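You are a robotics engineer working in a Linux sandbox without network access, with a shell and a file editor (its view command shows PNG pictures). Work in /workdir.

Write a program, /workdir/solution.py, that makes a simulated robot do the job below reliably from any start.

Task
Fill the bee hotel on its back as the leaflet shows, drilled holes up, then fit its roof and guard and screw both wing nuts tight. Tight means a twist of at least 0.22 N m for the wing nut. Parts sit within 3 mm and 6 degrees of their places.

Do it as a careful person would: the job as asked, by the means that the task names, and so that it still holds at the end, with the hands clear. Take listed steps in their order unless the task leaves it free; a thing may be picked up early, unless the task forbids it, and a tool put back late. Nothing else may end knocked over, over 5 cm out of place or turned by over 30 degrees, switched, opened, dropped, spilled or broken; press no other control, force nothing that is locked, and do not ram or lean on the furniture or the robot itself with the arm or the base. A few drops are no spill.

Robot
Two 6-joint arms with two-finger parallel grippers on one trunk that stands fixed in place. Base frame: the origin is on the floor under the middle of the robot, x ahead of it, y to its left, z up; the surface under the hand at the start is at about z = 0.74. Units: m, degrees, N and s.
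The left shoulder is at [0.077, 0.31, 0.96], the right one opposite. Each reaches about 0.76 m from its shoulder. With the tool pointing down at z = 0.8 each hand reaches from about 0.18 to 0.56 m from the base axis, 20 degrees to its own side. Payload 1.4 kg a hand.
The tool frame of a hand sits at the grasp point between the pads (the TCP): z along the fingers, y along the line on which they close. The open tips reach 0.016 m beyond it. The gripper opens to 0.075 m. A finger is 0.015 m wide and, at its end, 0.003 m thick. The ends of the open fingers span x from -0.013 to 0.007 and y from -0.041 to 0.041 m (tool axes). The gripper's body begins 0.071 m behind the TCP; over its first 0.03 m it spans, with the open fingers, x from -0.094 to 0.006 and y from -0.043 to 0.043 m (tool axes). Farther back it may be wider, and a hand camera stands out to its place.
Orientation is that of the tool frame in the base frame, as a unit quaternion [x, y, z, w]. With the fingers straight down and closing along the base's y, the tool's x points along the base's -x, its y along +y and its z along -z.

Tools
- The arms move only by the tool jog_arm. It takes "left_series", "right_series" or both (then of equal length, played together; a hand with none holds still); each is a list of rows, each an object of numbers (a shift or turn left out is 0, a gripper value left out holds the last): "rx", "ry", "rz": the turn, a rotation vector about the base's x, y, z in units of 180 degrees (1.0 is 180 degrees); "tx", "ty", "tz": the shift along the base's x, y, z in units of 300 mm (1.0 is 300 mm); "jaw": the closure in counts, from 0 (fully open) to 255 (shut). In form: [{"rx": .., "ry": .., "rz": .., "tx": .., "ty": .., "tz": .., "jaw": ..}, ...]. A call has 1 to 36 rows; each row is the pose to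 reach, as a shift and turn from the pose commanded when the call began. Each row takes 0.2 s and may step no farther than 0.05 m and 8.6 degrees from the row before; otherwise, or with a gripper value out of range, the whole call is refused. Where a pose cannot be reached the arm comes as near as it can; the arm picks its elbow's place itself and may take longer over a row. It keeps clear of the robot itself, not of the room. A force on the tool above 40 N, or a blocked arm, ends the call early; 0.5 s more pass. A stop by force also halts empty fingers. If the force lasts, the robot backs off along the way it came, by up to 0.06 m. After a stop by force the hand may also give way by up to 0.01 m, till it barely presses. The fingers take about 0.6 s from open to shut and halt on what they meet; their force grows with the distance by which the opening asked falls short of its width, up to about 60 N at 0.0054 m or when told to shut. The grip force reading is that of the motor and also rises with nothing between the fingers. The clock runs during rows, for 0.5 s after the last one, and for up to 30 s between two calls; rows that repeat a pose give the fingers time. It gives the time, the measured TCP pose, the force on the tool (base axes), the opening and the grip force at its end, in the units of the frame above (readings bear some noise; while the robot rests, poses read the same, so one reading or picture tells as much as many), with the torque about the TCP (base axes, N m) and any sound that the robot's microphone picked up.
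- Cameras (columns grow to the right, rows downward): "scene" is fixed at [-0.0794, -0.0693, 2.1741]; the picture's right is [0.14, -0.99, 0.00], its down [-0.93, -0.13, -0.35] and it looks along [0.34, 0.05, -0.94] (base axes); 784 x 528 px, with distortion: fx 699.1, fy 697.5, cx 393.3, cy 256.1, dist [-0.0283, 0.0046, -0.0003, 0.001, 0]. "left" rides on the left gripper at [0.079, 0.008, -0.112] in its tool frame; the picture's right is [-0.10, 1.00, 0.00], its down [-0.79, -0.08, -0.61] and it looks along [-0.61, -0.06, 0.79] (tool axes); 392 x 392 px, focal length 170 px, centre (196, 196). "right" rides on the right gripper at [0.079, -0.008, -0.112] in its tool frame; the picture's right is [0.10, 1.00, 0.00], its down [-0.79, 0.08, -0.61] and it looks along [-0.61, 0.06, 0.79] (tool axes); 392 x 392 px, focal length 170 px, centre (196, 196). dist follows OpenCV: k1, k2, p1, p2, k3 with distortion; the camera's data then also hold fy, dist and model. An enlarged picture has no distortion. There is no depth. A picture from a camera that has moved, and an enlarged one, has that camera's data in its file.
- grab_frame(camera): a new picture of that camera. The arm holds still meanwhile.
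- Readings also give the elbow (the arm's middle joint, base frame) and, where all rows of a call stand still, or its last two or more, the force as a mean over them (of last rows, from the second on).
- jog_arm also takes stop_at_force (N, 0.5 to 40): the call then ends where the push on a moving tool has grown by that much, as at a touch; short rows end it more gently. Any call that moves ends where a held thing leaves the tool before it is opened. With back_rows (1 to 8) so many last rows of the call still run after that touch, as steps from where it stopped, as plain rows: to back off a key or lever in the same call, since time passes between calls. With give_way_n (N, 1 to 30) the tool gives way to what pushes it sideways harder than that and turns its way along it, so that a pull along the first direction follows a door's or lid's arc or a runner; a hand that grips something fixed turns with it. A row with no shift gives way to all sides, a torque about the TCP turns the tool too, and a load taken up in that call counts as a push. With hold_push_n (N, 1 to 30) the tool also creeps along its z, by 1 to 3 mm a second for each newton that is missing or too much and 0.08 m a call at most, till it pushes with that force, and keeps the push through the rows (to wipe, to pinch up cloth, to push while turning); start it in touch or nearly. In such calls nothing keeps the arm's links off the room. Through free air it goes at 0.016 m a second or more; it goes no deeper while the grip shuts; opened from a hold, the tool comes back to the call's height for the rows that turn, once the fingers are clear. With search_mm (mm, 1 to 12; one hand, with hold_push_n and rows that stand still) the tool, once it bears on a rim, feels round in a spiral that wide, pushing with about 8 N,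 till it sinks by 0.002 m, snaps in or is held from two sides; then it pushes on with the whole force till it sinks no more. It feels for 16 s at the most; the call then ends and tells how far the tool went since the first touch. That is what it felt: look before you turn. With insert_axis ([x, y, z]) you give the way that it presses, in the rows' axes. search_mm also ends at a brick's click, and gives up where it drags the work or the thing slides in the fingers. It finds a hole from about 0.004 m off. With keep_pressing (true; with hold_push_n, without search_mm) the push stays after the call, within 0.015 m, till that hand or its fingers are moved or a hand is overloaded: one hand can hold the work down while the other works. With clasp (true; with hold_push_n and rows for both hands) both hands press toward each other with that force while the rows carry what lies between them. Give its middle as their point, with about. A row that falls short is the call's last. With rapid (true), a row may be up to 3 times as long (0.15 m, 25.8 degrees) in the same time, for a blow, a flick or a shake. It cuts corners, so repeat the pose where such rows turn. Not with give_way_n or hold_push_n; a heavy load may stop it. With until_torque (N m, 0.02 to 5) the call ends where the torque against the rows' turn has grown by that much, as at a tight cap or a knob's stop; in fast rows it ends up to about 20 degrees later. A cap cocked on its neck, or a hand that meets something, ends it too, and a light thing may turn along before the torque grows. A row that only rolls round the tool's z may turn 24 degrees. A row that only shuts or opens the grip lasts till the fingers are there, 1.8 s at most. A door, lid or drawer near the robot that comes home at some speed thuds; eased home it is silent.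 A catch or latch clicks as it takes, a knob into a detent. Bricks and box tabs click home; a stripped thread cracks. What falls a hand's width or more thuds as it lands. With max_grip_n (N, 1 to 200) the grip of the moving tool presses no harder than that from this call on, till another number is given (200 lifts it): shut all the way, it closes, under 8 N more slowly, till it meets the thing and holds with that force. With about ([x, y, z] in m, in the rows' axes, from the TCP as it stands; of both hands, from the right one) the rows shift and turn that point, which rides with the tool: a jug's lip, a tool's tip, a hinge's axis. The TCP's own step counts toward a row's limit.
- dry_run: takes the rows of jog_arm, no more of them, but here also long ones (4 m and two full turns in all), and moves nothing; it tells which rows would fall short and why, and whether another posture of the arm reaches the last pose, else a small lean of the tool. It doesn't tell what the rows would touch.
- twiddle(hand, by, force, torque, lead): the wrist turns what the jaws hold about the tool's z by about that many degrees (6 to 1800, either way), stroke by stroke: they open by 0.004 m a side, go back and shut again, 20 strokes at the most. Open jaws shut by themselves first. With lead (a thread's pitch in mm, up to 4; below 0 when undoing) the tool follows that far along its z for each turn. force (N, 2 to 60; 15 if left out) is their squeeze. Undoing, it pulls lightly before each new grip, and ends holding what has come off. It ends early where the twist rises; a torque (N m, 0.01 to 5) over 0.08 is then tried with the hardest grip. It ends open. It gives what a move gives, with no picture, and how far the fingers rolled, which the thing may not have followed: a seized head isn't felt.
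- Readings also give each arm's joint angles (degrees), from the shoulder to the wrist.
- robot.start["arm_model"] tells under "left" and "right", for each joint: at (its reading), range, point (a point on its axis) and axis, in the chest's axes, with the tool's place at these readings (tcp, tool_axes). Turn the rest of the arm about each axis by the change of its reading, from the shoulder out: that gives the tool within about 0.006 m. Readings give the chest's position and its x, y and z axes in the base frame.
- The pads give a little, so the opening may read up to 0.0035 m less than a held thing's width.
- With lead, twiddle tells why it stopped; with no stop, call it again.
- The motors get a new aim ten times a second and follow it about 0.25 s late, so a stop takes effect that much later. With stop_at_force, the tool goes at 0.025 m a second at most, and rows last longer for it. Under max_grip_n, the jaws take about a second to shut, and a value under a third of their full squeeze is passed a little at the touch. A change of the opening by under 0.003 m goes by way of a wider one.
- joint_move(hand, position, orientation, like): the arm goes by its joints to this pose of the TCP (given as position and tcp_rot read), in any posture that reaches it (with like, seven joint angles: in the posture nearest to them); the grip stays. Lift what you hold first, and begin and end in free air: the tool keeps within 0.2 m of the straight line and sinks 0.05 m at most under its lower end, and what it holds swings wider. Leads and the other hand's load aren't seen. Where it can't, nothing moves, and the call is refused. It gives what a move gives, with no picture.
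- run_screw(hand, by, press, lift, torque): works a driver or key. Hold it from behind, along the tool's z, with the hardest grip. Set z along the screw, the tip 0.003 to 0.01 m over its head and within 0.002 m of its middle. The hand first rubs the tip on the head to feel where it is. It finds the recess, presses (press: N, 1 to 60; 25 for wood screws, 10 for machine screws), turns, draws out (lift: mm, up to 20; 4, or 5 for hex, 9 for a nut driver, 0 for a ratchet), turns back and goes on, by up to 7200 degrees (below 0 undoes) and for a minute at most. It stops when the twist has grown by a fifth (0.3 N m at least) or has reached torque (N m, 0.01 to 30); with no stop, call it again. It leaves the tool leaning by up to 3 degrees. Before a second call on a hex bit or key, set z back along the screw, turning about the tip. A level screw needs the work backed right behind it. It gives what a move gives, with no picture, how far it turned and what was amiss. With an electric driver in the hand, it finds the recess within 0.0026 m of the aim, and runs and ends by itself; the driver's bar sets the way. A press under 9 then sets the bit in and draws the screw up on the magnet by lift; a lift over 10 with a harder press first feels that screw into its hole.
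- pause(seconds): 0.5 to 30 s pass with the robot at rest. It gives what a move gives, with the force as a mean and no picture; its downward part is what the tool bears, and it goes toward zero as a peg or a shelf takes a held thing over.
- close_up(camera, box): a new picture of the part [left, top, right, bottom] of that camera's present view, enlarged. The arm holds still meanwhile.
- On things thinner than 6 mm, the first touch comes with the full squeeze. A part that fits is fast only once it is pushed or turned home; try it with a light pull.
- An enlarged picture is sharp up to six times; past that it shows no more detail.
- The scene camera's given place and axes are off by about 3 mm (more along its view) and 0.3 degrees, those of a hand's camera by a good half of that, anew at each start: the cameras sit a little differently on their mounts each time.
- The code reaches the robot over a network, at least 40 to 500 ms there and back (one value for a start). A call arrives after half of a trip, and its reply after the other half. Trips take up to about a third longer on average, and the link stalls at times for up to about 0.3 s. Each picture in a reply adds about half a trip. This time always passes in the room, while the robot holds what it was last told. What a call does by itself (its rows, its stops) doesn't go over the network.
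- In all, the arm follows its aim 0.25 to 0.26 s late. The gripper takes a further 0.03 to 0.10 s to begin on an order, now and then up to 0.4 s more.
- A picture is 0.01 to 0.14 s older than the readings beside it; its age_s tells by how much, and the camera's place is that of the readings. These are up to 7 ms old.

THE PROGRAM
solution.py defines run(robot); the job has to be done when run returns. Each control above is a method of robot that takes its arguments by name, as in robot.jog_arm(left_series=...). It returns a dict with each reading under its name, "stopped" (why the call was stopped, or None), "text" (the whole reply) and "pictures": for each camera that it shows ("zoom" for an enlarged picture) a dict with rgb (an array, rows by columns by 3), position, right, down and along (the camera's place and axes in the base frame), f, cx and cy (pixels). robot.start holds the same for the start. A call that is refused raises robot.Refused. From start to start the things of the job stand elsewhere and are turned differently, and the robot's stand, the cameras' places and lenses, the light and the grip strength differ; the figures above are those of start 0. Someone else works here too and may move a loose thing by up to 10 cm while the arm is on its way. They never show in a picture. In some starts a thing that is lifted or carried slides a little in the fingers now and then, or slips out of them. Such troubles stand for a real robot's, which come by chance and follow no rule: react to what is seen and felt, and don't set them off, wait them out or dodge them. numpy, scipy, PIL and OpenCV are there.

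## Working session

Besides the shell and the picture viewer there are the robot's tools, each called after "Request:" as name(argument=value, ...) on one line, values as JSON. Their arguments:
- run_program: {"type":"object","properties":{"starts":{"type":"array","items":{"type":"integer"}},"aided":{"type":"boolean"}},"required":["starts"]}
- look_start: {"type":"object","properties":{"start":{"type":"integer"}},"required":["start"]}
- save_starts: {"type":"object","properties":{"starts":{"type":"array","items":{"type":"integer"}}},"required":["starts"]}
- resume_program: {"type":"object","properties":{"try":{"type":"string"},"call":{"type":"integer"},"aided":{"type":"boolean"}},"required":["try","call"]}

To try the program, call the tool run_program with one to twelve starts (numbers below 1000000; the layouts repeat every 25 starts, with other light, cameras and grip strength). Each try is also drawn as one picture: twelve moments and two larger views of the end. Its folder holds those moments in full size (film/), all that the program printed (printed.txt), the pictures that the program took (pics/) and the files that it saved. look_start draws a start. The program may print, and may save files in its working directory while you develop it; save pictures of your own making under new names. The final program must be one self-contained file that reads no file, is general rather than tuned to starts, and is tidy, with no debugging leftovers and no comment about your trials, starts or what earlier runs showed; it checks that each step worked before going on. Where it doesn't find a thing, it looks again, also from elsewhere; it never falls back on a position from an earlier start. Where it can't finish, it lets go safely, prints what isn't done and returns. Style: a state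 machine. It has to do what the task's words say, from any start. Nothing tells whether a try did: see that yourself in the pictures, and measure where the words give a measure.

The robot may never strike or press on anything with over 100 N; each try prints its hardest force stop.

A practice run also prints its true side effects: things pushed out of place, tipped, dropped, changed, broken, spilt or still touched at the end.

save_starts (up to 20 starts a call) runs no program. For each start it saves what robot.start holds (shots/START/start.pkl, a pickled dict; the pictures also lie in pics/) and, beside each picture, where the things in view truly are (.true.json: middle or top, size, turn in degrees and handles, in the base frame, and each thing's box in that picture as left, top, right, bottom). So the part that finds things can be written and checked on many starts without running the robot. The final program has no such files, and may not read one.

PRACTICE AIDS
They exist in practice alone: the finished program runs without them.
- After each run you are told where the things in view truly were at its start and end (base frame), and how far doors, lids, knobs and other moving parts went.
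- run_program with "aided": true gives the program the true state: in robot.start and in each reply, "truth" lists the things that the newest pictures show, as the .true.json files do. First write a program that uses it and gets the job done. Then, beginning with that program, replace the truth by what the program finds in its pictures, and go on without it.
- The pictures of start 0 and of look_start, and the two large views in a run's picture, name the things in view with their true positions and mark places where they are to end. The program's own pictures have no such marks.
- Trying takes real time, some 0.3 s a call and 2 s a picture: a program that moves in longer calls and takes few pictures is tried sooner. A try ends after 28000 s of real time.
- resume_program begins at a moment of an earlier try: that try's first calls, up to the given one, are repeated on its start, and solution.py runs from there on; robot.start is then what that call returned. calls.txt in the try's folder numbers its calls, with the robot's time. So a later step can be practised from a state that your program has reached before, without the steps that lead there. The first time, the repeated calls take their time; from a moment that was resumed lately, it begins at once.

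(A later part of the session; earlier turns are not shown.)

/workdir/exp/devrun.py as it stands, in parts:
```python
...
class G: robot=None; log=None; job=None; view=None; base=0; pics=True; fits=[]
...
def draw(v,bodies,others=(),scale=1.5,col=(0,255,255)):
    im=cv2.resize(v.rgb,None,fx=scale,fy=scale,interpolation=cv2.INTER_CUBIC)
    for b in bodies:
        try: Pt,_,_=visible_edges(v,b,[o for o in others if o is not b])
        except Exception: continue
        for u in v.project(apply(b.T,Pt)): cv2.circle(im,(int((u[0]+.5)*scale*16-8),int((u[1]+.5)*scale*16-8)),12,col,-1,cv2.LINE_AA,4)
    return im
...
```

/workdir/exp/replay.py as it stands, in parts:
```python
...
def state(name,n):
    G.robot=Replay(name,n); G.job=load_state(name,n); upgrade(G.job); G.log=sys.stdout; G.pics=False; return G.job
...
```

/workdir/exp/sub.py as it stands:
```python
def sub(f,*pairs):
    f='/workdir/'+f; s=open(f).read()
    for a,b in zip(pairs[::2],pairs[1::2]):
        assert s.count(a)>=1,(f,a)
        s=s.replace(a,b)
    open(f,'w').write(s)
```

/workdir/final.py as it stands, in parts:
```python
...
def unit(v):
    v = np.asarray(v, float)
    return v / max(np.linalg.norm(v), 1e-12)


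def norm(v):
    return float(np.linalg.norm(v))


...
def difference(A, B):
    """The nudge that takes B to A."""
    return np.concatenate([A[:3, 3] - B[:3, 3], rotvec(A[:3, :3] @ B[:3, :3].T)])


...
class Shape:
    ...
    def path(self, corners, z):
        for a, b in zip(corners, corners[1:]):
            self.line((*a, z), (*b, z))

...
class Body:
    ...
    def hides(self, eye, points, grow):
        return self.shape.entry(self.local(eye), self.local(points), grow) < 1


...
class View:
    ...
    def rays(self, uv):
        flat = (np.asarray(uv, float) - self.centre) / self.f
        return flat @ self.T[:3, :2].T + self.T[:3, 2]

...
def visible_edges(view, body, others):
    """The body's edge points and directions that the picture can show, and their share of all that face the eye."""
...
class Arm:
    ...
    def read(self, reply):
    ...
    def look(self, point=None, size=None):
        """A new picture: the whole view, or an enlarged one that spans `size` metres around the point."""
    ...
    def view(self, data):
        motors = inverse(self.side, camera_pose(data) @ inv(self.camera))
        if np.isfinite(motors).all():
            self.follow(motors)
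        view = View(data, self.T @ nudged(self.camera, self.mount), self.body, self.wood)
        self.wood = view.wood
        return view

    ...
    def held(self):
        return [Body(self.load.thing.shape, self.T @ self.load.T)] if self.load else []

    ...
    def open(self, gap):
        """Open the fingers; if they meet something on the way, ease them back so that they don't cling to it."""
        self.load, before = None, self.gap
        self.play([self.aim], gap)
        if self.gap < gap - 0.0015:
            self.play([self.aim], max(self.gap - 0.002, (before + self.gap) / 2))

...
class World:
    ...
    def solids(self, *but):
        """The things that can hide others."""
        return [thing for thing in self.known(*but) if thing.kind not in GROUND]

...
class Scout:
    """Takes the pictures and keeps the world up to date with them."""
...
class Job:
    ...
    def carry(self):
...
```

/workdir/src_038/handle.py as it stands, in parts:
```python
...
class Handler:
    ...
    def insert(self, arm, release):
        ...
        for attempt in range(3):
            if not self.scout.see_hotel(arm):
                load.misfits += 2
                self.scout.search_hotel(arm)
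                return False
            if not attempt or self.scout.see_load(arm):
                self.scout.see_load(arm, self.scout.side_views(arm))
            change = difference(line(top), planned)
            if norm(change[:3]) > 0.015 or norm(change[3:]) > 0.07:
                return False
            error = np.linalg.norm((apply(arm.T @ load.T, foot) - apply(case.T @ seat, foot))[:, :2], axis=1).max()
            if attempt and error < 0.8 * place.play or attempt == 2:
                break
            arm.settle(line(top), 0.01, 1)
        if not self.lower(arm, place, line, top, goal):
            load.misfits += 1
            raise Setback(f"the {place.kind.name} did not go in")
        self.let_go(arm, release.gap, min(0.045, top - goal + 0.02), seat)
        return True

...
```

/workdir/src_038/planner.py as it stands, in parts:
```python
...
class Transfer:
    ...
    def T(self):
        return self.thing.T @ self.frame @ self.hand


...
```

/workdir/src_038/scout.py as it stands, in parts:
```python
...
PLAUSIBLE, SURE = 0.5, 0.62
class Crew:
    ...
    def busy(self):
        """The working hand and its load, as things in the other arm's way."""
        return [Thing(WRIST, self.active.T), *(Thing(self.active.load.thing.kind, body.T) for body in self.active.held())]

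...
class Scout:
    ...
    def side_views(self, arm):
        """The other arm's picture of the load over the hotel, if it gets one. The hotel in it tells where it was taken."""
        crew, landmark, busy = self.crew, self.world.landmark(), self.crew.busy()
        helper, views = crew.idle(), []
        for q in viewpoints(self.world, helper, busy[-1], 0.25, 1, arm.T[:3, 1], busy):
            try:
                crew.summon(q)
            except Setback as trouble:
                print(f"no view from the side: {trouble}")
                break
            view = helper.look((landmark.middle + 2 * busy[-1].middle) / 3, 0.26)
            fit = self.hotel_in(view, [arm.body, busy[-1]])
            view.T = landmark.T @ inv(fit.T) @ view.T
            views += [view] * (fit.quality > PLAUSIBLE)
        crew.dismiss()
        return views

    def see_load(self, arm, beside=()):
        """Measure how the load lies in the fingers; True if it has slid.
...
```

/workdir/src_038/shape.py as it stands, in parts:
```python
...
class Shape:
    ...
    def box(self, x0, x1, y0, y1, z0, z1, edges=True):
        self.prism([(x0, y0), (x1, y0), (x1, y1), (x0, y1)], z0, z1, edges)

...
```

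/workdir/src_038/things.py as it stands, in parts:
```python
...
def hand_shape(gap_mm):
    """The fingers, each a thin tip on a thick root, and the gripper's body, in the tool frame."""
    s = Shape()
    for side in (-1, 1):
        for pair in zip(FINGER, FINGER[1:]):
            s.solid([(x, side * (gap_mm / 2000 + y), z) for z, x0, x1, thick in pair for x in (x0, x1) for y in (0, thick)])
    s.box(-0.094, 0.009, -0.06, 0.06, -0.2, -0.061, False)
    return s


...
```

```bash
cd /workdir && cat src/cam.py && grep -n "FINGER =" -A3 src/things.py && grep -n "def divider_shape" -A12 src/things.py && cat > exp/t95.py <<'E'
from replay import *
def capture(name,n):
    """replay a CARRY state until its first see_load with a side view; gives job, arm, views"""
    j=state(name,n); G.log=open('/dev/null','w'); got={}
    class Done(Exception): pass
    orig=Scout.see_load
    def grab(s,arm,beside=()):
        load,body=arm.load,arm.held()[0]
        got.update(arm=arm,views=[arm.look(body.middle,2.3*body.shape.radius+0.01),*beside]); raise Done
    Scout.see_load=grab
    try: j.carry()
    except Done: pass
    finally: Scout.see_load=orig
    return j,got['arm'],got['views']
if __name__=='__main__':
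    j,arm,views=capture('038_start302',173); b=arm.held()[0]; others=j.world.solids()+[arm.body]
    for o in others+[None]:
        print(getattr(getattr(o,'kind',None),'name',o),[len(visible_edges(v,b,[o] if o else [])[0]) for v in views])
    cv2.imwrite('/workdir/v/a.png',np.hstack([draw(v,[b,arm.body],[],1.25) for v in views])[...,::-1])
E
cd exp && python t95.py
```

```text
from kinds import *


class View:
    """A hand camera's picture. T has the columns right, down, along and the eye; `hand` hides part of it."""

    def __init__(self, data, T, hand, wood=None):
        self.rgb = np.ascontiguousarray(data["rgb"], np.uint8)
        self.T = T
        self.f = float(data["f"])
        self.centre = vec(data["cx"], data["cy"]) - 0.5
        self.size = vec(self.rgb.shape[1], self.rgb.shape[0])
        self.hand = hand
        self.wood = self.table_colour() if wood is None else wood

    @property
    def eye(self):
        return self.T[:3, 3]

    @property
    @functools.lru_cache(8)
    def tone(self):
        """The picture on a scale where the table top is a neutral grey, whatever the light and the camera."""
        scale = np.sqrt(np.arange(256)[:, None, None] * 0.5 / self.wood + 0.02).astype(np.float32)
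        return cv2.GaussianBlur(cv2.LUT(self.rgb, scale), (0, 0), 0.7)

    def table_colour(self):
        x, y = np.meshgrid(np.arange(0.3, 0.65, 0.005), np.arange(-0.4, 0.4, 0.005))
        points = np.stack([x.ravel(), y.ravel(), np.full(x.size, TABLE)], 1)
        u, v = self.project(points[self.shows(points)]).astype(int).T
        return np.median(self.rgb[v, u], axis=0) + 1.0

    def clear(self):
        """1 where the hand leaves the picture free."""
        u, v = np.meshgrid(*((np.arange(64) + 0.5) * n / 64 - 0.5 for n in self.size))
        far = self.eye + 0.3 * self.rays(np.stack([u.ravel(), v.ravel()], 1))
        return (~self.hand.hides(self.eye, far, 0.003)).reshape(64, 64).astype(np.float32)

    def free(self, others):
        """1 where neither the hand nor the other bodies are in the picture."""
        free = cv2.resize(self.clear, self.rgb.shape[1::-1])
        for body in others:
            corners = body.corners + 0.003 * np.sign(body.corners - body.middle)
            corners = corners[self.depth(corners) > 0.03]
            if len(corners):
                cv2.fillConvexPoly(free, cv2.convexHull(self.project(corners).astype(np.int32)), 0.0)
        return free

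    def depth(self, points):
        return (points - self.eye) @ self.T[:3, 2]

    def project(self, points):
        local = (points - self.eye) @ self.T[:3, :3]
        return self.f * local[..., :2] / np.maximum(local[..., 2:], 1e-4) + self.centre

    def rays(self, uv):
        flat = (np.asarray(uv, float) - self.centre) / self.f
        return flat @ self.T[:3, :2].T + self.T[:3, 2]

    def on_level(self, uv, z):
        d = self.rays(uv)
        return self.eye + d * ((z - self.eye[2]) / d[..., 2])[..., None]

    def across(self, points, tangents):
        """Pixels of edge points, the edges' normals there, and pixels along these per metre of a point's shift."""
        uv = self.project(points)
        along = self.project(points + 1e-4 * tangents) - uv
        normals = np.stack([-along[:, 1], along[:, 0]], 1) / (np.linalg.norm(along, axis=1)[:, None] + 1e-12)
        local = np.column_stack([self.f * normals, -(normals * (uv - self.centre)).sum(1)])
        return uv, normals, local @ self.T[:3, :3].T / self.depth(points)[:, None]

    def shows(self, points, others=()):
        """Which points lie in the picture, hidden neither by the hand nor by the other bodies."""
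        uv = self.project(points)
        shown = (self.depth(points) > 0.02) & (uv > 3).all(1) & (uv < self.size - 4).all(1)
        if shown.any():
            shown &= ~self.hand.hides(self.eye, points, 0.0015)
            sight = unit(points.mean(0) - self.eye)
            for body in others:
                aside = norm(cross(body.middle - self.eye, sight))
                if aside < body.shape.radius + np.ptp(points, axis=0).max():
                    shown &= ~body.hides(self.eye, points, 0.0003)
        return shown


def camera_pose(data):
    return pose(orthonormal(np.array([data["right"], data["down"], data["along"]], float).T), data["position"])
153:FINGER = ((0.016, -0.005, 0.0045, 0.0022), (-0.015, -0.029, 0.007, 0.0068), (-0.06, -0.08, 0.009, 0.024))
154-
155-
156-@functools.lru_cache(None)
41:def divider_shape(half, notch_up):
42-    s, t, n = Shape(), 0.0039, 0.0047
43-    edge, root, back = (LENGTH, LENGTH - 0.0292, 0) if notch_up else (0, 0.0292, LENGTH)
44-    outline = [(-half, back), (half, back), (half, edge), (n, edge), (n, root), (-n, root), (-n, edge), (-half, edge)]
45-    s.plate(outline, t)
46-    s.box(-half, half, -t, t, root, back, False)
47-    for a in (-1, 1):
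48-        s.box(a * n, a * half, -t, t, 0, LENGTH, False)
49-    return s
50-
51-
52-def pipe_shape(radius, bore):
53-    s = Shape(0.003)
case [87, 175]
counter [87, 175]
leaflet [87, 175]
guard [87, 175]
roof [87, 175]
bamboo cane [87, 175]
bamboo cane [87, 175]
nesting tube [87, 175]
nesting tube [87, 175]
bamboo cane [87, 175]
bamboo cane [87, 175]
bamboo cane [87, 175]
bamboo cane [87, 175]
drilled block [87, 175]
birch log [87, 175]
short divider [87, 175]
drilled block [87, 175]
nesting tube [87, 175]
nesting tube [87, 175]
wing nut [87, 175]
wing nut [87, 175]
<shape.Body object at 0x7f4cc65d5bb0> [87, 7]
None [87, 175]/workdir/src/fit.py:34: RuntimeWarning: Mean of empty slice.
  return points[shown], tangents[shown], float(shown.mean())
numpy/_core/_methods.py:144: RuntimeWarning: invalid value encountered in scalar divide
  ret = ret.dtype.type(ret / rcount)
```

View /workdir/v/a.png

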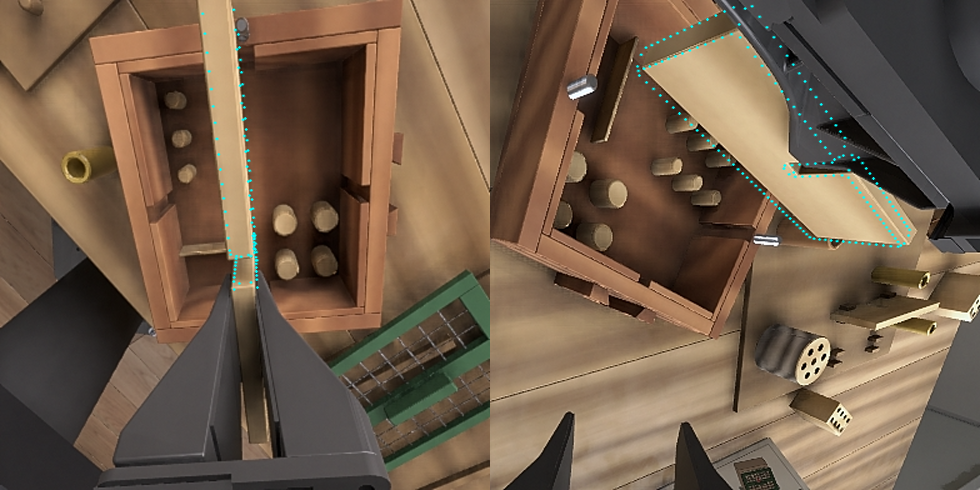

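```bash
cd /workdir && python - <<'E'
import sys; sys.path[:0]=['exp']
from sub import sub
sub('src/things.py', """    s.box(-0.094, 0.009, -0.06, 0.06, -0.2, -0.061, False)
""", """    rail = max(0.045, gap_mm / 2000 + 0.0225)
    s.box(-0.094, 0.009, -rail, rail, -0.093, -0.061, False)
    s.box(-0.09, -0.009, -0.034, 0.034, -0.2, -0.093, False)
""")
E
grep -n "hand_shape\|\.body\b" src/*.py; cat > exp/t96.py <<'E'
from t95 import *
ims=[]
for name,n in (('038_start302',173),('038_start305',165),('038_start305',158),('038_start310',688),('038_start301',300),('038_start311',695)):
    if name=='038_start301': n=[int(l.split()[1]) for l in open('/workdir/runs/%s/log.txt'%name) if l.startswith('CARRY') and '#3' in l][0]
    j,arm,views=capture(name,n); b=arm.held()[0]; others=j.world.solids()+[arm.body]
    print(name,n,['%.2f'%visible_edges(v,b,others)[2] for v in views])
    for v in views[::-1][:2 if name[-3:] in('302','301') else 1]:
        im=draw(v,[b],others,.85)
        u,w=np.meshgrid(np.arange(0,392,2.),np.arange(0,392,2.)); far=v.eye+.6*v.rays(np.stack([u.ravel(),w.ravel()],1))
        m=cv2.resize(arm.body.hides(v.eye,far,0).reshape(u.shape).astype(np.uint8),im.shape[:2],interpolation=0)
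        cv2.drawContours(im,cv2.findContours(m,cv2.RETR_LIST,cv2.CHAIN_APPROX_NONE)[0],-1,(255,0,0),1); ims.append(im)
ims+=[0*ims[0]]*(-len(ims)%3)
cv2.imwrite('/workdir/v/a.png',np.vstack([np.hstack(ims[k:k+3]) for k in range(0,len(ims),3)])[...,::-1])
E
cd exp && python t96.py
```

```text
src/arm.py:83:        return Body(hand_shape(round(self.gap * 1000)), self.T)
src/arm.py:110:        view = View(data, self.T @ nudged(self.camera, self.mount), self.body, self.wood)
src/planner.py:294:        room = gaps(hands, taker.spheres(PASSING_GAP), [Body(WRIST.shape, hold), Body(giver.body.shape, hold)], 0.04).min(1)
src/scout.py:289:            fit = self.hotel_in(view, [arm.body, busy[-1]])
src/scout.py:300:        views, others = [arm.look(body.middle, 2.3 * body.shape.radius + 0.01), *beside], self.world.solids() + [arm.body]
src/things.py:157:def hand_shape(gap_mm):
038_start302 173 ['0.56', '0.35']
038_start305 165 ['0.50', '0.38']
038_start305 158 ['0.57', '0.60']
038_start310 688 ['0.66', '0.67']
038_start301 252 ['0.55', '0.37']
038_start311 695 ['0.69', '0.69']
```

View /workdir/v/a.png

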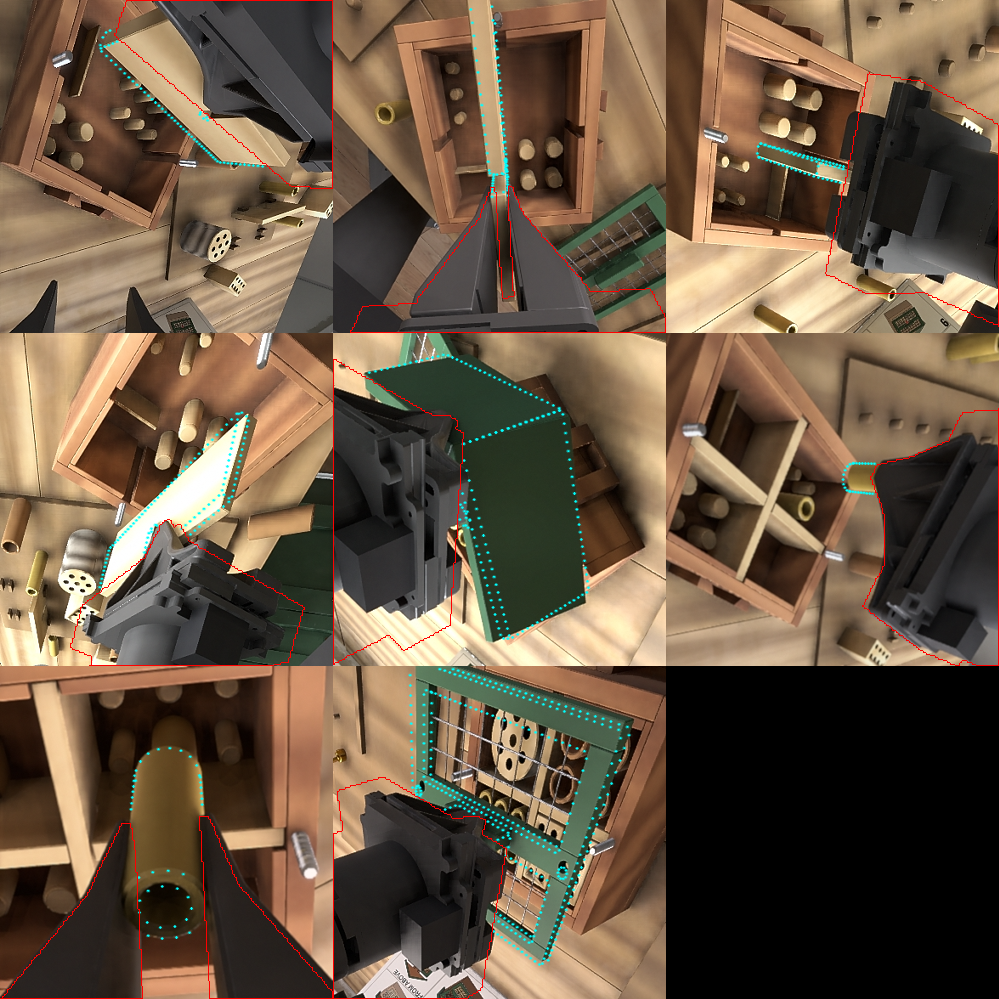

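```bash
cd /workdir && python - <<'E'
import sys; sys.path[:0]=['exp']
from sub import sub
sub('src/things.py', """    rail = max(0.045, gap_mm / 2000 + 0.0225)
    s.box(-0.094, 0.009, -rail, rail, -0.093, -0.061, False)
    s.box(-0.09, -0.009, -0.034, 0.034, -0.2, -0.093, False)
""", """    root = gap_mm / 2000 + 0.0245
    s.box(-0.094, 0.009, -root, root, -0.075, -0.061, False)
    s.box(-0.094, 0.006, -0.043, 0.043, -0.093, -0.071, False)
    s.box(-0.09, -0.009, -0.034, 0.034, -0.2, -0.093, False)
""")
E
cd exp && python t96.py
```

```text
038_start302 173 ['0.56', '0.59']
038_start305 165 ['0.50', '0.38']
038_start305 158 ['0.57', '0.72']
038_start310 688 ['0.73', '0.79']
038_start301 252 ['0.55', '0.37']
038_start311 695 ['0.69', '0.74']
```

View /workdir/v/a.png

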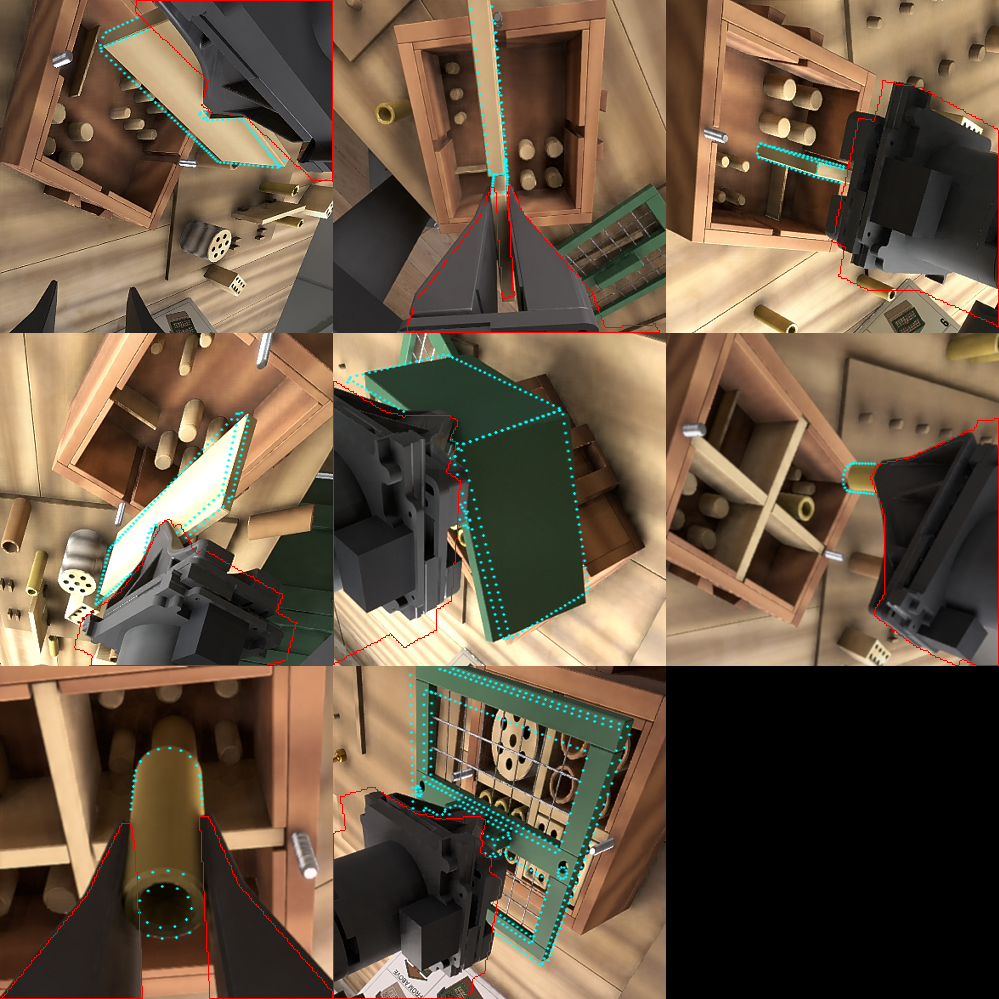

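```bash
cd /workdir && python - <<'E'
import sys; sys.path[:0]=['exp']
from sub import sub
sub('src/scout.py', """            views += [view] * (fit.quality > PLAUSIBLE)
""", """            edge_on = busy[-1].kind in DIVIDERS and abs(unit(view.eye - busy[-1].middle) @ arm.T[:3, 1]) < 0.2
            if fit.quality > PLAUSIBLE and visible_edges(view, busy[-1], [arm.body])[2] > 0.15 and not edge_on:
                views.append(view)
""")
sub('src/handle.py', """            if norm(change[:3]) > 0.015 or norm(change[3:]) > 0.07:
                return False
""", """            if norm(change[:3]) > 0.015 or norm(change[3:]) > 0.07:
                load.misfits += 0.5
                return False
""")
E
cat > exp/t97.py <<'E'
from t95 import *
import re,glob
steps=set(map(int,sys.argv[2].split(',')))
for f in sorted(glob.glob('/workdir/runs/%s/log.txt'%sys.argv[1])):
    name=f.split('/')[-2]; L=open(f).read().split('\n'); count=0
    for i,l in enumerate(L):
        m=re.match(r'CARRY (\d+) .*#(\d+)',l)
        if not m or int(m.group(2)) not in steps: continue
        blk=[]
        for x in L[i+1:]:
            if re.match('[A-Z]',x): break
            blk.append(x)
        old=next((x for x in blk if 'both' in x),None); count+=1
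        if old is None or count>6: continue
        try: j,arm,views=capture(name,int(m.group(1)))
        except Exception as e: print(name,m.group(1),'ERR',repr(e)[:60]); continue
        b=arm.held()[0]; sh=['%.2f'%visible_edges(v,b,[arm.body])[2] for v in views[1:]]
        look=arm.look; arm.look=lambda *a:views[0]; T=arm.load.gripped; G.fits=[]
        r=j.scout.see_load(arm,views[1:]); b=arm.held()[0]; ff=min(G.fits,key=lambda f:norm(difference(f.T,b.T)))
        lo=next((x for x in blk if 'lower' in x),'')
        print(name[3:],m.group(1),'#'+m.group(2),sh,'old',re.sub(' +',' ',old[old.find('both')+5:old.find('foot')]),'| new q%.2f'%ff.quality,re.sub(' +',' ',str(mm(difference(arm.load.T,T)))),'SLID'*r,'| w%d %s'%(lo.count('w('),'STUCK'*('STUCK' in lo)) if lo else '',flush=True)
E
cd exp && (python t97.py '038*' 0 > /tmp/a.txt 2>&1 & python t97.py '034*' 0 > /tmp/b.txt 2>&1; wait); cat /tmp/a.txt /tmp/b.txt
```

```text
_start301 150 #0 ['0.73'] old q0.79 [ 1.1 0.3 2.6 -0.1 1.1 -0.2] SLID  | new q0.79 [ 1.1 0.3 2.6 -0.1 1.1 -0.2] SLID | w0 
_start302 173 #0 ['0.59'] old q0.93 [ 9.7 -0.9 -3.4 0.8 8.1 0.3] SLID  | new q0.88 [ 1.4 -0.8 -3.3 0.5 0.3 0. ] SLID 
_start302 179 #0 ['0.77'] old q0.89 [-7.2 0.1 -1.6 -0.2 -7.5 -0.3] SLID  | new q0.89 [-8.2 0.2 -0.8 -0.3 -8.3 -0.4] SLID 
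_start302 185 #0 ['0.60'] old q0.94 [ 4. 0.1 -3.2 0.2 2.4 0. ] SLID  | new q0.88 [-1.4 0. 2.3 -0.1 -0.4 -0. ] SLID | w6 STUCK
_start302 215 #0 ['0.80'] old q0.89 [-7.4 -0.3 7.1 -1. -4.4 -0.3] SLID  | new q0.89 [-7.4 -0.3 7.1 -1. -4.4 -0.3] SLID 
_start303 187 #0 ['0.82'] old q0.87 [ 1.4 -1.1 -1.3 -0.1 0.4 -0.1]  | new q0.87 [ 1.5 -1.1 -1.4 -0.1 0.5 -0.1]  | w0 
_start304 152 #0 ['0.79'] old q0.70 [ 0.3 -1.2 -2.8 -0. 0.3 0.1] SLID  | new q0.75 [ 0.6 -1.2 -3.1 -0.3 0.6 0.3] SLID | w0 
_start305 158 #0 ['0.72'] old q0.84 [-0.9 -0.4 -4.2 0.2 -0.8 0.1] SLID  | new q0.84 [-0.8 -0.3 -4.2 0.1 -0.7 0. ] SLID 
_start305 165 #0 [] old q0.88 [ 8. -0. 0.3 0.3 7.4 0.1] SLID  | new q0.81 [ 1.1 0.1 -0.7 0.2 0.3 -0.3]  
_start305 171 #0 ['0.73'] old q0.84 [-7.9 0. -0.3 -0.2 -7.4 -0.1] SLID  | new q0.85 [-7.9 0.1 -0.3 -0.3 -7.3 -0.1] SLID 
_start305 177 #0 [] old q0.86 [8. 0. 0.4 0.2 7.5 0.1] SLID  | new q0.81 [ 1.1 0. -0.7 0.1 0.3 -0.2]  
_start307 130 #0 ['0.79'] old q0.95 [-0.1 0.2 -0.6 0.2 0.1 0. ]  | new q0.94 [-0.1 0.3 -0.5 0.1 0. -0. ]  | w0 
_start310 151 #0 ['0.76'] old q0.86 [-1.1 -1.3 -1.9 0.2 0.1 0.1] SLID  | new q0.89 [-1.1 -1.3 -1.9 0.1 0.2 0.1] SLID | w1 
_start311 153 #0 ['0.77'] old q0.87 [ 1.5 -1.8 -2.9 0.4 0.2 -0.1] SLID  | new q0.83 [ 1.4 -1.8 -2.7 0.4 0.1 -0.1] SLID | w1 
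_start313 179 #0 ['0.72'] old q0.89 [ 0.2 -1.3 -1.1 -0.2 0.4 -0. ] SLID  | new q0.88 [ 0.4 -1.4 -1.7 -0.2 0. -0. ] SLID | w1 
_start315 175 #0 ['0.60'] old q0.82 [ 1.8 -0.2 -0. -0.1 0.3 0.1]  | new q0.82 [ 1.8 -0.2 -0. -0.1 0.3 0.1]  | w0 
_start317 188 #0 ['0.83'] old q0.87 [ 1.2 -0.5 0.2 0. 0.4 -0.1] SLID  | new q0.87 [ 1.1 -0.5 0.1 -0. 0.4 -0.1]  | w0 
_start320 168 #0 ['0.82'] old q0.91 [ 1. -1.3 -0.3 -0.2 0.3 -0.1]  | new q0.90 [ 1. -1.3 -0.3 -0.2 0.2 -0.1]  | w0 
_start125 176 #0 ['0.73'] old q0.90 [ 2. -1.2 -1.7 -0.2 1.2 0.1]  | new q0.90 [ 2. -1.2 -1.7 -0.2 1.2 0.1]  | w0 
_start128 171 #0 ['0.89'] old q0.79 [ 0.7 0.3 -2.5 -0.3 -0.1 -0.1] SLID  | new q0.79 [ 0.7 0.3 -2.4 -0.3 -0.1 -0.1] SLID | w0 
_start129 154 #0 ['0.80'] old q0.93 [ 1. 0.1 -0.6 0.5 0.4 0.4]  | new q0.93 [ 1.2 0.2 -1.4 0.5 0.4 0.3] SLID | w4 STUCK
_start129 182 #0 ['0.78'] old q0.87 [ 7.2 0.3 -3.6 -0.4 9.3 -0. ] SLID  | new q0.88 [ 7.3 0.3 -3.6 -0.4 9.5 -0.1] SLID 
_start129 188 #0 ['0.75'] old q0.88 [ 0.2 0. -0.3 0.1 0.1 -0.1]  | new q0.88 [ 0.3 0. -0.3 0.1 0.1 -0.1]  | w0 
_start133 188 #0 ['0.83'] old q0.85 [ 0.3 0.5 -1. 0.1 0.7 -0. ]  | new q0.86 [ 0.3 0.6 -1. 0.1 0.7 -0.1]  | w1 
_start136 159 #0 ['0.81'] old q0.91 [ 0.3 0.2 -1.1 0.5 0. -0.1]  | new q0.90 [ 0.1 0.2 -1. 0.5 -0.2 -0. ]  | w1 
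_start155 160 #0 ['0.71'] old q0.83 [-1. -1.3 -1.5 -0.2 -0.2 0. ]  | new q0.81 [-1. -1.4 -1.6 -0.2 -0.2 0. ]  
_start156 191 #0 ['0.86'] old q0.89 [ 0.2 0.5 -1. -0.5 0.9 -0.2]  | new q0.89 [ 0.2 0.5 -1. -0.5 0.9 -0.2]  | w0 
_start159 153 #0 ['0.89'] old q0.86 [-1.2 -0.5 -0.7 0. 0.1 0.2]  | new q0.86 [-1.2 -0.5 -0.7 0. 0.1 0.2]  | w0 
_start160 159 #0 ['0.85'] old q0.87 [ 0.8 -2.1 -0.4 0.4 0.2 -0. ]  | new q0.88 [ 0.8 -2.1 -0.5 0.4 0.2 -0.1]  | w1 
_start63 176 #0 ['0.57'] old q0.86 [ 1.1 -0.4 -3. -0. 0.7 -0. ] SLID  | new q0.86 [ 1.1 -0.4 -3. -0. 0.7 -0. ] SLID | w0 
_start65 182 #0 ['0.57'] old q0.85 [ 1.2 -1. 0.1 -0.2 0.4 0. ]  | new q0.85 [ 1.2 -0.9 0. -0.2 0.4 0. ]  | w0 
_start95 173 #0 ['0.82'] old q0.81 [ 1.1 -0.9 -3.3 -0. 0.3 0. ] SLID  | new q0.81 [ 1. -0.9 -3.2 -0. 0.2 -0. ] SLID | w0 
```

```bash
cd /workdir && ls runs/038_start301; cat > exp/logoff.py <<'E'
import sys,math
# yaw ox oy logx logy
for l in sys.stdin:
    s,yaw,ox,oy,x,y=l.split(); a=math.radians(float(yaw)); dx,dy=(float(x)-float(ox))*1e3,(float(y)-float(oy))*1e3
    u,v=dx*math.cos(a)+dy*math.sin(a)+36.5,-dx*math.sin(a)+dy*math.cos(a)-31; print(s,'%.1f %.1f  %.1f'%(u,v,math.hypot(u,v)))
E
python exp/logoff.py <<'E'
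301 -121 .3725 .0565 .417 .073
302 -120 .4055 .0567 .452 .071
303 -91 .36 .0225 .389 .059
304 60 .3907 .028 .346 .014
307 -92 .362 -.0203 .395 .015
310 60 .408 -.01 .364 -.025
311 89 .387 -.033 .356 -.069
313 -118 .383 -.004 .426 .015
315 -121 .336 -.097 .38 -.082
317 -90 .4093 -.010 .44 .027
320 -91 .308 .042 .337 .078
E
grep -c "centre" runs/038_*/log.txt; cd exp; (python t97.py '038*' 1,15,16 > /tmp/a.txt 2>&1 & python t97.py '038_start30[1-4]' 2,5,8,11,12,13,14,17,18 > /tmp/b.txt 2>&1; wait); cat /tmp/a.txt /tmp/b.txt | cut -c7-170
```

```text
calls.pkl
calls.txt
film
film.png
log.txt
ov
pics
printed.txt
solution.py
st
301 -0.6 -1.4  1.5
302 0.9 2.1  2.3
303 -0.5 -2.6  2.7
304 2.0 0.7  2.1
307 0.1 0.7  0.8
310 1.5 -0.4  1.6
311 -0.0 -0.6  0.6
313 -0.5 -2.0  2.0
315 1.0 -1.0  1.4
317 -0.5 -0.3  0.6
320 -0.0 -2.6  2.6
runs/038_start301/log.txt:0
runs/038_start302/log.txt:0
runs/038_start303/log.txt:0
runs/038_start304/log.txt:0
runs/038_start305/log.txt:0
runs/038_start307/log.txt:0
runs/038_start310/log.txt:0
runs/038_start311/log.txt:0
runs/038_start313/log.txt:0
runs/038_start315/log.txt:0
runs/038_start317/log.txt:0
runs/038_start320/log.txt:0
301 183 #1 ['0.90'] old q0.82 [ 1.2 1.1 -0.3 -1. 0.6 -0.2]  | new q0.82 [ 1.2 1.1 -0.3 -1. 0.6 -0.2]  | w0 
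301 645 #15 ['0.93'] old q0.80 [ 3.7 1.1 -4.1 0.2 0.9 -0.1] SLID  | new q0.80 [ 3.7 1.1 -4.1 0.2 0.9 -0.1] SLID | w0 
301 678 #16 ['0.85'] old q0.81 [ 0.2 0.8 -1.2 -0.2 -0.2 -0.1]  | new q0.81 [ 0.2 0.8 -1.2 -0.1 -0.2 -0.1]  | w0 
302 254 #1 ['0.86'] old q0.88 [-0.7 -0.6 -0.4 -0.1 0.3 -0.1]  | new q0.88 [-0.7 -0.6 -0.4 -0.1 0.3 -0.1]  | w0 
302 721 #15 ['0.89'] old q0.86 [-0.5 2. -0.5 0.1 -0.6 -0.2] SLID  | new q0.86 [-0.5 2. -0.5 0.1 -0.6 -0.2] SLID | w0 
302 758 #16 ['0.77'] old q0.85 [ 1.2 2.2 -0.3 0.6 0.3 -0.2]  | new q0.84 [ 1.3 2.2 -0.3 0.7 0.3 -0.2]  | w1 
303 221 #1 ['0.76'] old q0.87 [ 0.4 -1.3 1.1 -0.4 0.7 -0.1] SLID  | new q0.87 [ 0.4 -1.3 1.1 -0.4 0.7 -0.1] SLID | w0 
303 660 #15 ['0.97'] old q0.79 [ 4.7 1.6 6.2 0.1 1.1 -0.4] SLID  | new q0.79 [ 4.7 1.6 6.2 0.1 1.1 -0.4] SLID | w0 
303 696 #16 ['0.69'] old q0.83 [ 0.3 1.7 -1.1 0.7 0.4 -0.2]  | new q0.82 [ 0.3 1.7 -1.1 0.7 0.4 -0.2]  | w0 
304 187 #1 ['0.89'] old q0.81 [ 0.3 -1.1 -0.8 -0.8 0.8 0.1]  | new q0.81 [ 0.3 -1.1 -0.8 -0.8 0.8 0.1]  | w0 
304 687 #15 ['0.86'] old q0.59 [-1.1 0.8 -3.4 -0. -0.3 0. ] SLID  | new q0.56 [-0.1 1.2 -4.1 -0.2 0.1 -0.3] SLID | w0 
304 744 #16 ['0.82'] old q0.78 [-0.2 1.1 -0.2 -0.1 0.1 0. ]  | new q0.78 [-0.2 1.1 -0.2 -0.1 0.1 0. ]  | w0 
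307 163 #1 ['0.71'] old q0.91 [-1.1 0.1 0.4 -0.5 -0.1 -0. ]  | new q0.91 [-1.1 0.1 0.4 -0.5 -0.1 -0. ]  | w0 
307 620 #15 ['0.96'] old q0.77 [ 0.5 1.2 -0.6 -0.1 -1.3 -0.5] SLID  | new q0.77 [ 0.6 1.1 -0.5 -0.1 -1.2 -0.5] SLID | w6 STUCK
307 656 #15 ['0.97'] old q0.78 [ 0.2 -0.1 -0.2 0. 0.1 -0.1]  | new q0.78 [ 0.3 -0.1 -0.1 0. 0.2 -0. ]  | w0 
307 692 #16 ['0.63'] old q0.85 [ 0.2 1. -0.3 0. -0. -0.2]  | new q0.84 [ 0.2 1.1 -0.3 0. 0.1 -0.2]  | w0 
310 190 #1 ['0.90'] old q0.86 [ 1.4 -1.1 1.1 -0.7 0.6 -0. ] SLID  | new q0.86 [ 1.4 -1.1 1.1 -0.7 0.6 -0. ] SLID | w0 
310 688 #15 ['0.79'] old q0.66 [-11.6 1.5 2. -0.2 -7.2 0.1] SLID  | new q0.77 [-12.4 1.8 1.2 -0.4 -8.6 0.2] SLID 
310 714 #15 ['0.86'] old q0.87 [-0.2 2. 0.2 -0.3 0.3 -0.3]  | new q0.87 [-0.2 2. 0.2 -0.3 0.3 -0.3]  | w0 
310 752 #16 ['0.73'] old q0.84 [-0.6 1.7 -0.1 -0.1 0.2 -0. ]  | new q0.84 [-0.6 1.7 -0.1 -0.1 0.2 -0. ]  | w0 
311 188 #1 ['0.90'] old q0.91 [-0.4 -1.6 1.9 -0.6 0.1 -0.1] SLID  | new q0.91 [-0.4 -1.6 1.9 -0.6 0.1 -0.1] SLID | w0 
311 651 #15 ['0.61'] old q0.82 [ 0.3 1. -0.1 0.7 0.5 -0.1]  | new q0.81 [ 0.3 1. -0.2 0.8 0.4 -0.1]  | w4 
311 695 #16 ['0.74'] old q0.84 [ 0.8 1.8 0.1 0.6 -0.1 -0.2] SLID  | new q0.79 [ 0.8 1.8 0.1 0.5 -0.2 -0.1] SLID | w1 
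313 214 #1 ['0.89'] old q0.89 [-0.1 -0.7 0.1 -0.7 0.5 0.2]  | new q0.89 [-0.1 -0.7 0.1 -0.7 0.5 0.1]  | w4 
313 782 #15 ['0.96'] old q0.86 [-0.3 1.2 0.5 -0. -0.3 -0.4]  | new q0.85 [-0.3 1.2 0.5 -0. -0.3 -0.4]  | w0 
313 819 #16 ['0.58'] old q0.85 [ 1. 1.1 -0.4 0.3 0.2 -0.2]  | new q0.83 [ 1. 1.1 -0.4 0.2 0.4 -0.2]  | w0 
315 211 #1 ['0.90'] old q0.91 [-2.7 0.3 3.4 -0.2 -0.7 -0.1] SLID  | new q0.91 [-2.7 0.3 3.4 -0.2 -0.7 -0.1] SLID | w1 
315 684 #15 ['0.78'] old q0.85 [-1.7 1.2 -1. -0.5 -0.1 0.3]  | new q0.84 [-1.7 1.2 -1.2 -0.4 -0.1 0.2]  | w0 
315 723 #16 ['0.63'] old q0.86 [ 0. 0.7 0.4 -0.1 0.1 -0. ]  | new q0.85 [ 0. 0.7 0.4 -0.1 0.2 -0. ]  | w0 
317 224 #1 ['0.90'] old q0.88 [-2.6 -0.8 2.8 -0.6 -3.4 -0.2] SLID  | new q0.88 [-2.6 -0.8 2.8 -0.6 -3.4 -0.2] SLID | w0 
317 661 #15 ['0.95'] old q0.76 [ 0.6 1.6 -1.4 0.4 0.4 0. ] SLID  | new q0.76 [ 0.6 1.6 -1.4 0.4 0.4 0. ] SLID | w0 
317 697 #16 ['0.62'] old q0.84 [ 0.3 1.6 -0.8 0.4 0.2 0. ]  | new q0.83 [ 0.3 1.6 -0.8 0.4 0.3 0.1]  | w1 
320 202 #1 ['0.77'] old q0.87 [ 1.6 -1.4 -0.2 -0.9 0.8 -0. ]  | new q0.87 [ 1.6 -1.4 -0.2 -0.9 0.8 -0. ]  | w1 
320 668 #15 ['0.96'] old q0.72 [-0.1 1.7 -0.6 -0.3 -1.1 -0.3]  | new q0.72 [-0.1 1.7 -0.6 -0.3 -1.1 -0.3]  | w0 
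320 704 #16 ['0.74'] old q0.86 [0.3 1.7 0.1 0.5 0.1 0.1]  | new q0.84 [0.3 1.7 0.1 0.5 0.1 0.1]  | w0 
301 222 #2 ['0.62'] old q0.83 [-1.5 0.8 -3.3 0.4 -0.7 0.1] SLID  | new q0.83 [-1.5 0.8 -3.3 0.4 -0.7 0.1] SLID | w0 
301 313 #5 ['0.53'] old q0.85 [ 2.1 0.4 -2.7 -0.1 -0. -0. ] SLID  | new q0.85 [ 2.1 0.4 -2.7 -0.1 -0. -0. ] SLID | w0 
301 401 #8 ['0.57'] old q0.74 [ 1.5 -0.4 -1.1 0.7 -0.2 -0.1] SLID  | new q0.74 [ 1.5 -0.4 -1.1 0.7 -0.2 -0.1] SLID | w0 
301 510 #11 ['0.70'] old q0.83 [ 1.1 0.1 -1.6 0.1 0. -0. ] SLID  | new q0.83 [ 1.1 0.1 -1.6 0.1 0. -0. ] SLID | w0 
301 539 #12 ['0.80'] old q0.78 [ 0.7 1.2 -2.1 -1. -0.6 0.3] SLID  | new q0.78 [ 0.7 1.2 -2.1 -1. -0.6 0.3] SLID | w0 
302 286 #2 ['0.63'] old q0.88 [ 0.5 -0.7 -0.4 -0.4 0. 0. ]  | new q0.88 [ 0.5 -0.7 -0.4 -0.4 0. 0. ]  | w0 
302 373 #5 ['0.58'] old q0.89 [ 2. -0.9 -1.7 -0.1 -0.1 0. ] SLID  | new q0.89 [ 2. -0.9 -1.7 -0.1 -0.1 0. ] SLID | w0 
302 459 #8 ['0.57'] old q0.69 [-0.2 -0.3 -0.9 -0.8 0.1 0.2] SLID  | new q0.69 [-0.2 -0.3 -0.9 -0.8 0.1 0.2] SLID | w0 
302 584 #11 ['0.66'] old q0.80 [ 0.1 -0.6 -0.6 -0.5 -0.2 0.1]  | new q0.80 [ 0.1 -0.6 -0.6 -0.5 -0.2 0.1]  | w0 
303 253 #2 ['0.63'] old q0.90 [-1.1 -1.6 -1.4 0. -0.3 -0. ] SLID  | new q0.90 [-1.1 -1.6 -1.4 0. -0.3 -0. ] SLID | w0 
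303 340 #5 ['0.65'] old q0.91 [-0.4 -1.3 -0.4 -0.4 0. 0. ]  | new q0.91 [-0.4 -1.3 -0.4 -0.4 0. 0. ]  | w0 
303 436 #8 ['0.55'] old q0.81 [ 0.4 -1.6 -0.8 -0.1 0. 0. ] SLID  | new q0.81 [ 0.4 -1.6 -0.8 -0.1 0. 0. ] SLID | w0 
303 541 #11 ['0.48'] old q0.88 [ 1.2 -1.5 -1.4 -0.1 -0.5 0. ] SLID  | new q0.88 [ 1.2 -1.5 -1.4 -0.1 -0.5 0. ] SLID | w0 
303 569 #12 ['0.76'] old q0.83 [-1.6 -0.9 -0.6 -0.6 -0.9 0.2]  | new q0.83 [-1.6 -0.9 -0.6 -0.6 -0.9 0.2]  | w0 
303 598 #13 ['0.63'] old q0.83 [ 0. -1.8 -1.2 0.4 1.2 0.1]  | new q0.82 [-0.1 -1.9 -0.8 0.6 1.3 0.3] SLID | w0 
304 220 #2 ['0.46'] old q0.82 [ 1.2 -1.6 -3.3 -0.1 -0.4 -0. ] SLID  | new q0.82 [ 1.2 -1.6 -3.3 -0.1 -0.4 -0. ] SLID | w0 
304 319 #5 ['0.61'] old q0.72 [ 0.4 -1.2 -0.4 -0.6 0.6 0.2] SLID  | new q0.72 [ 0.4 -1.2 -0.4 -0.6 0.6 0.2] SLID | w0 
304 411 #8 ['0.65'] old q0.77 [-1.9 -1.8 2.9 0. -1.2 -0.1] SLID  | new q0.77 [-1.9 -1.8 2.9 0. -1.2 -0.1] SLID | w0 
304 557 #11 ['0.53'] old q0.80 [ 0.6 -1.4 -0.9 -0.4 0.2 0.1]  | new q0.80 [ 0.6 -1.4 -0.9 -0.4 0.2 0.1]  | w0 
304 585 #12 ['0.78'] old q0.82 [-2.9 -0.9 1.1 -0.8 -0.1 -0.4] SLID  | new q0.82 [-2.9 -0.9 1.1 -0.8 -0.1 -0.4] SLID | w0 
```

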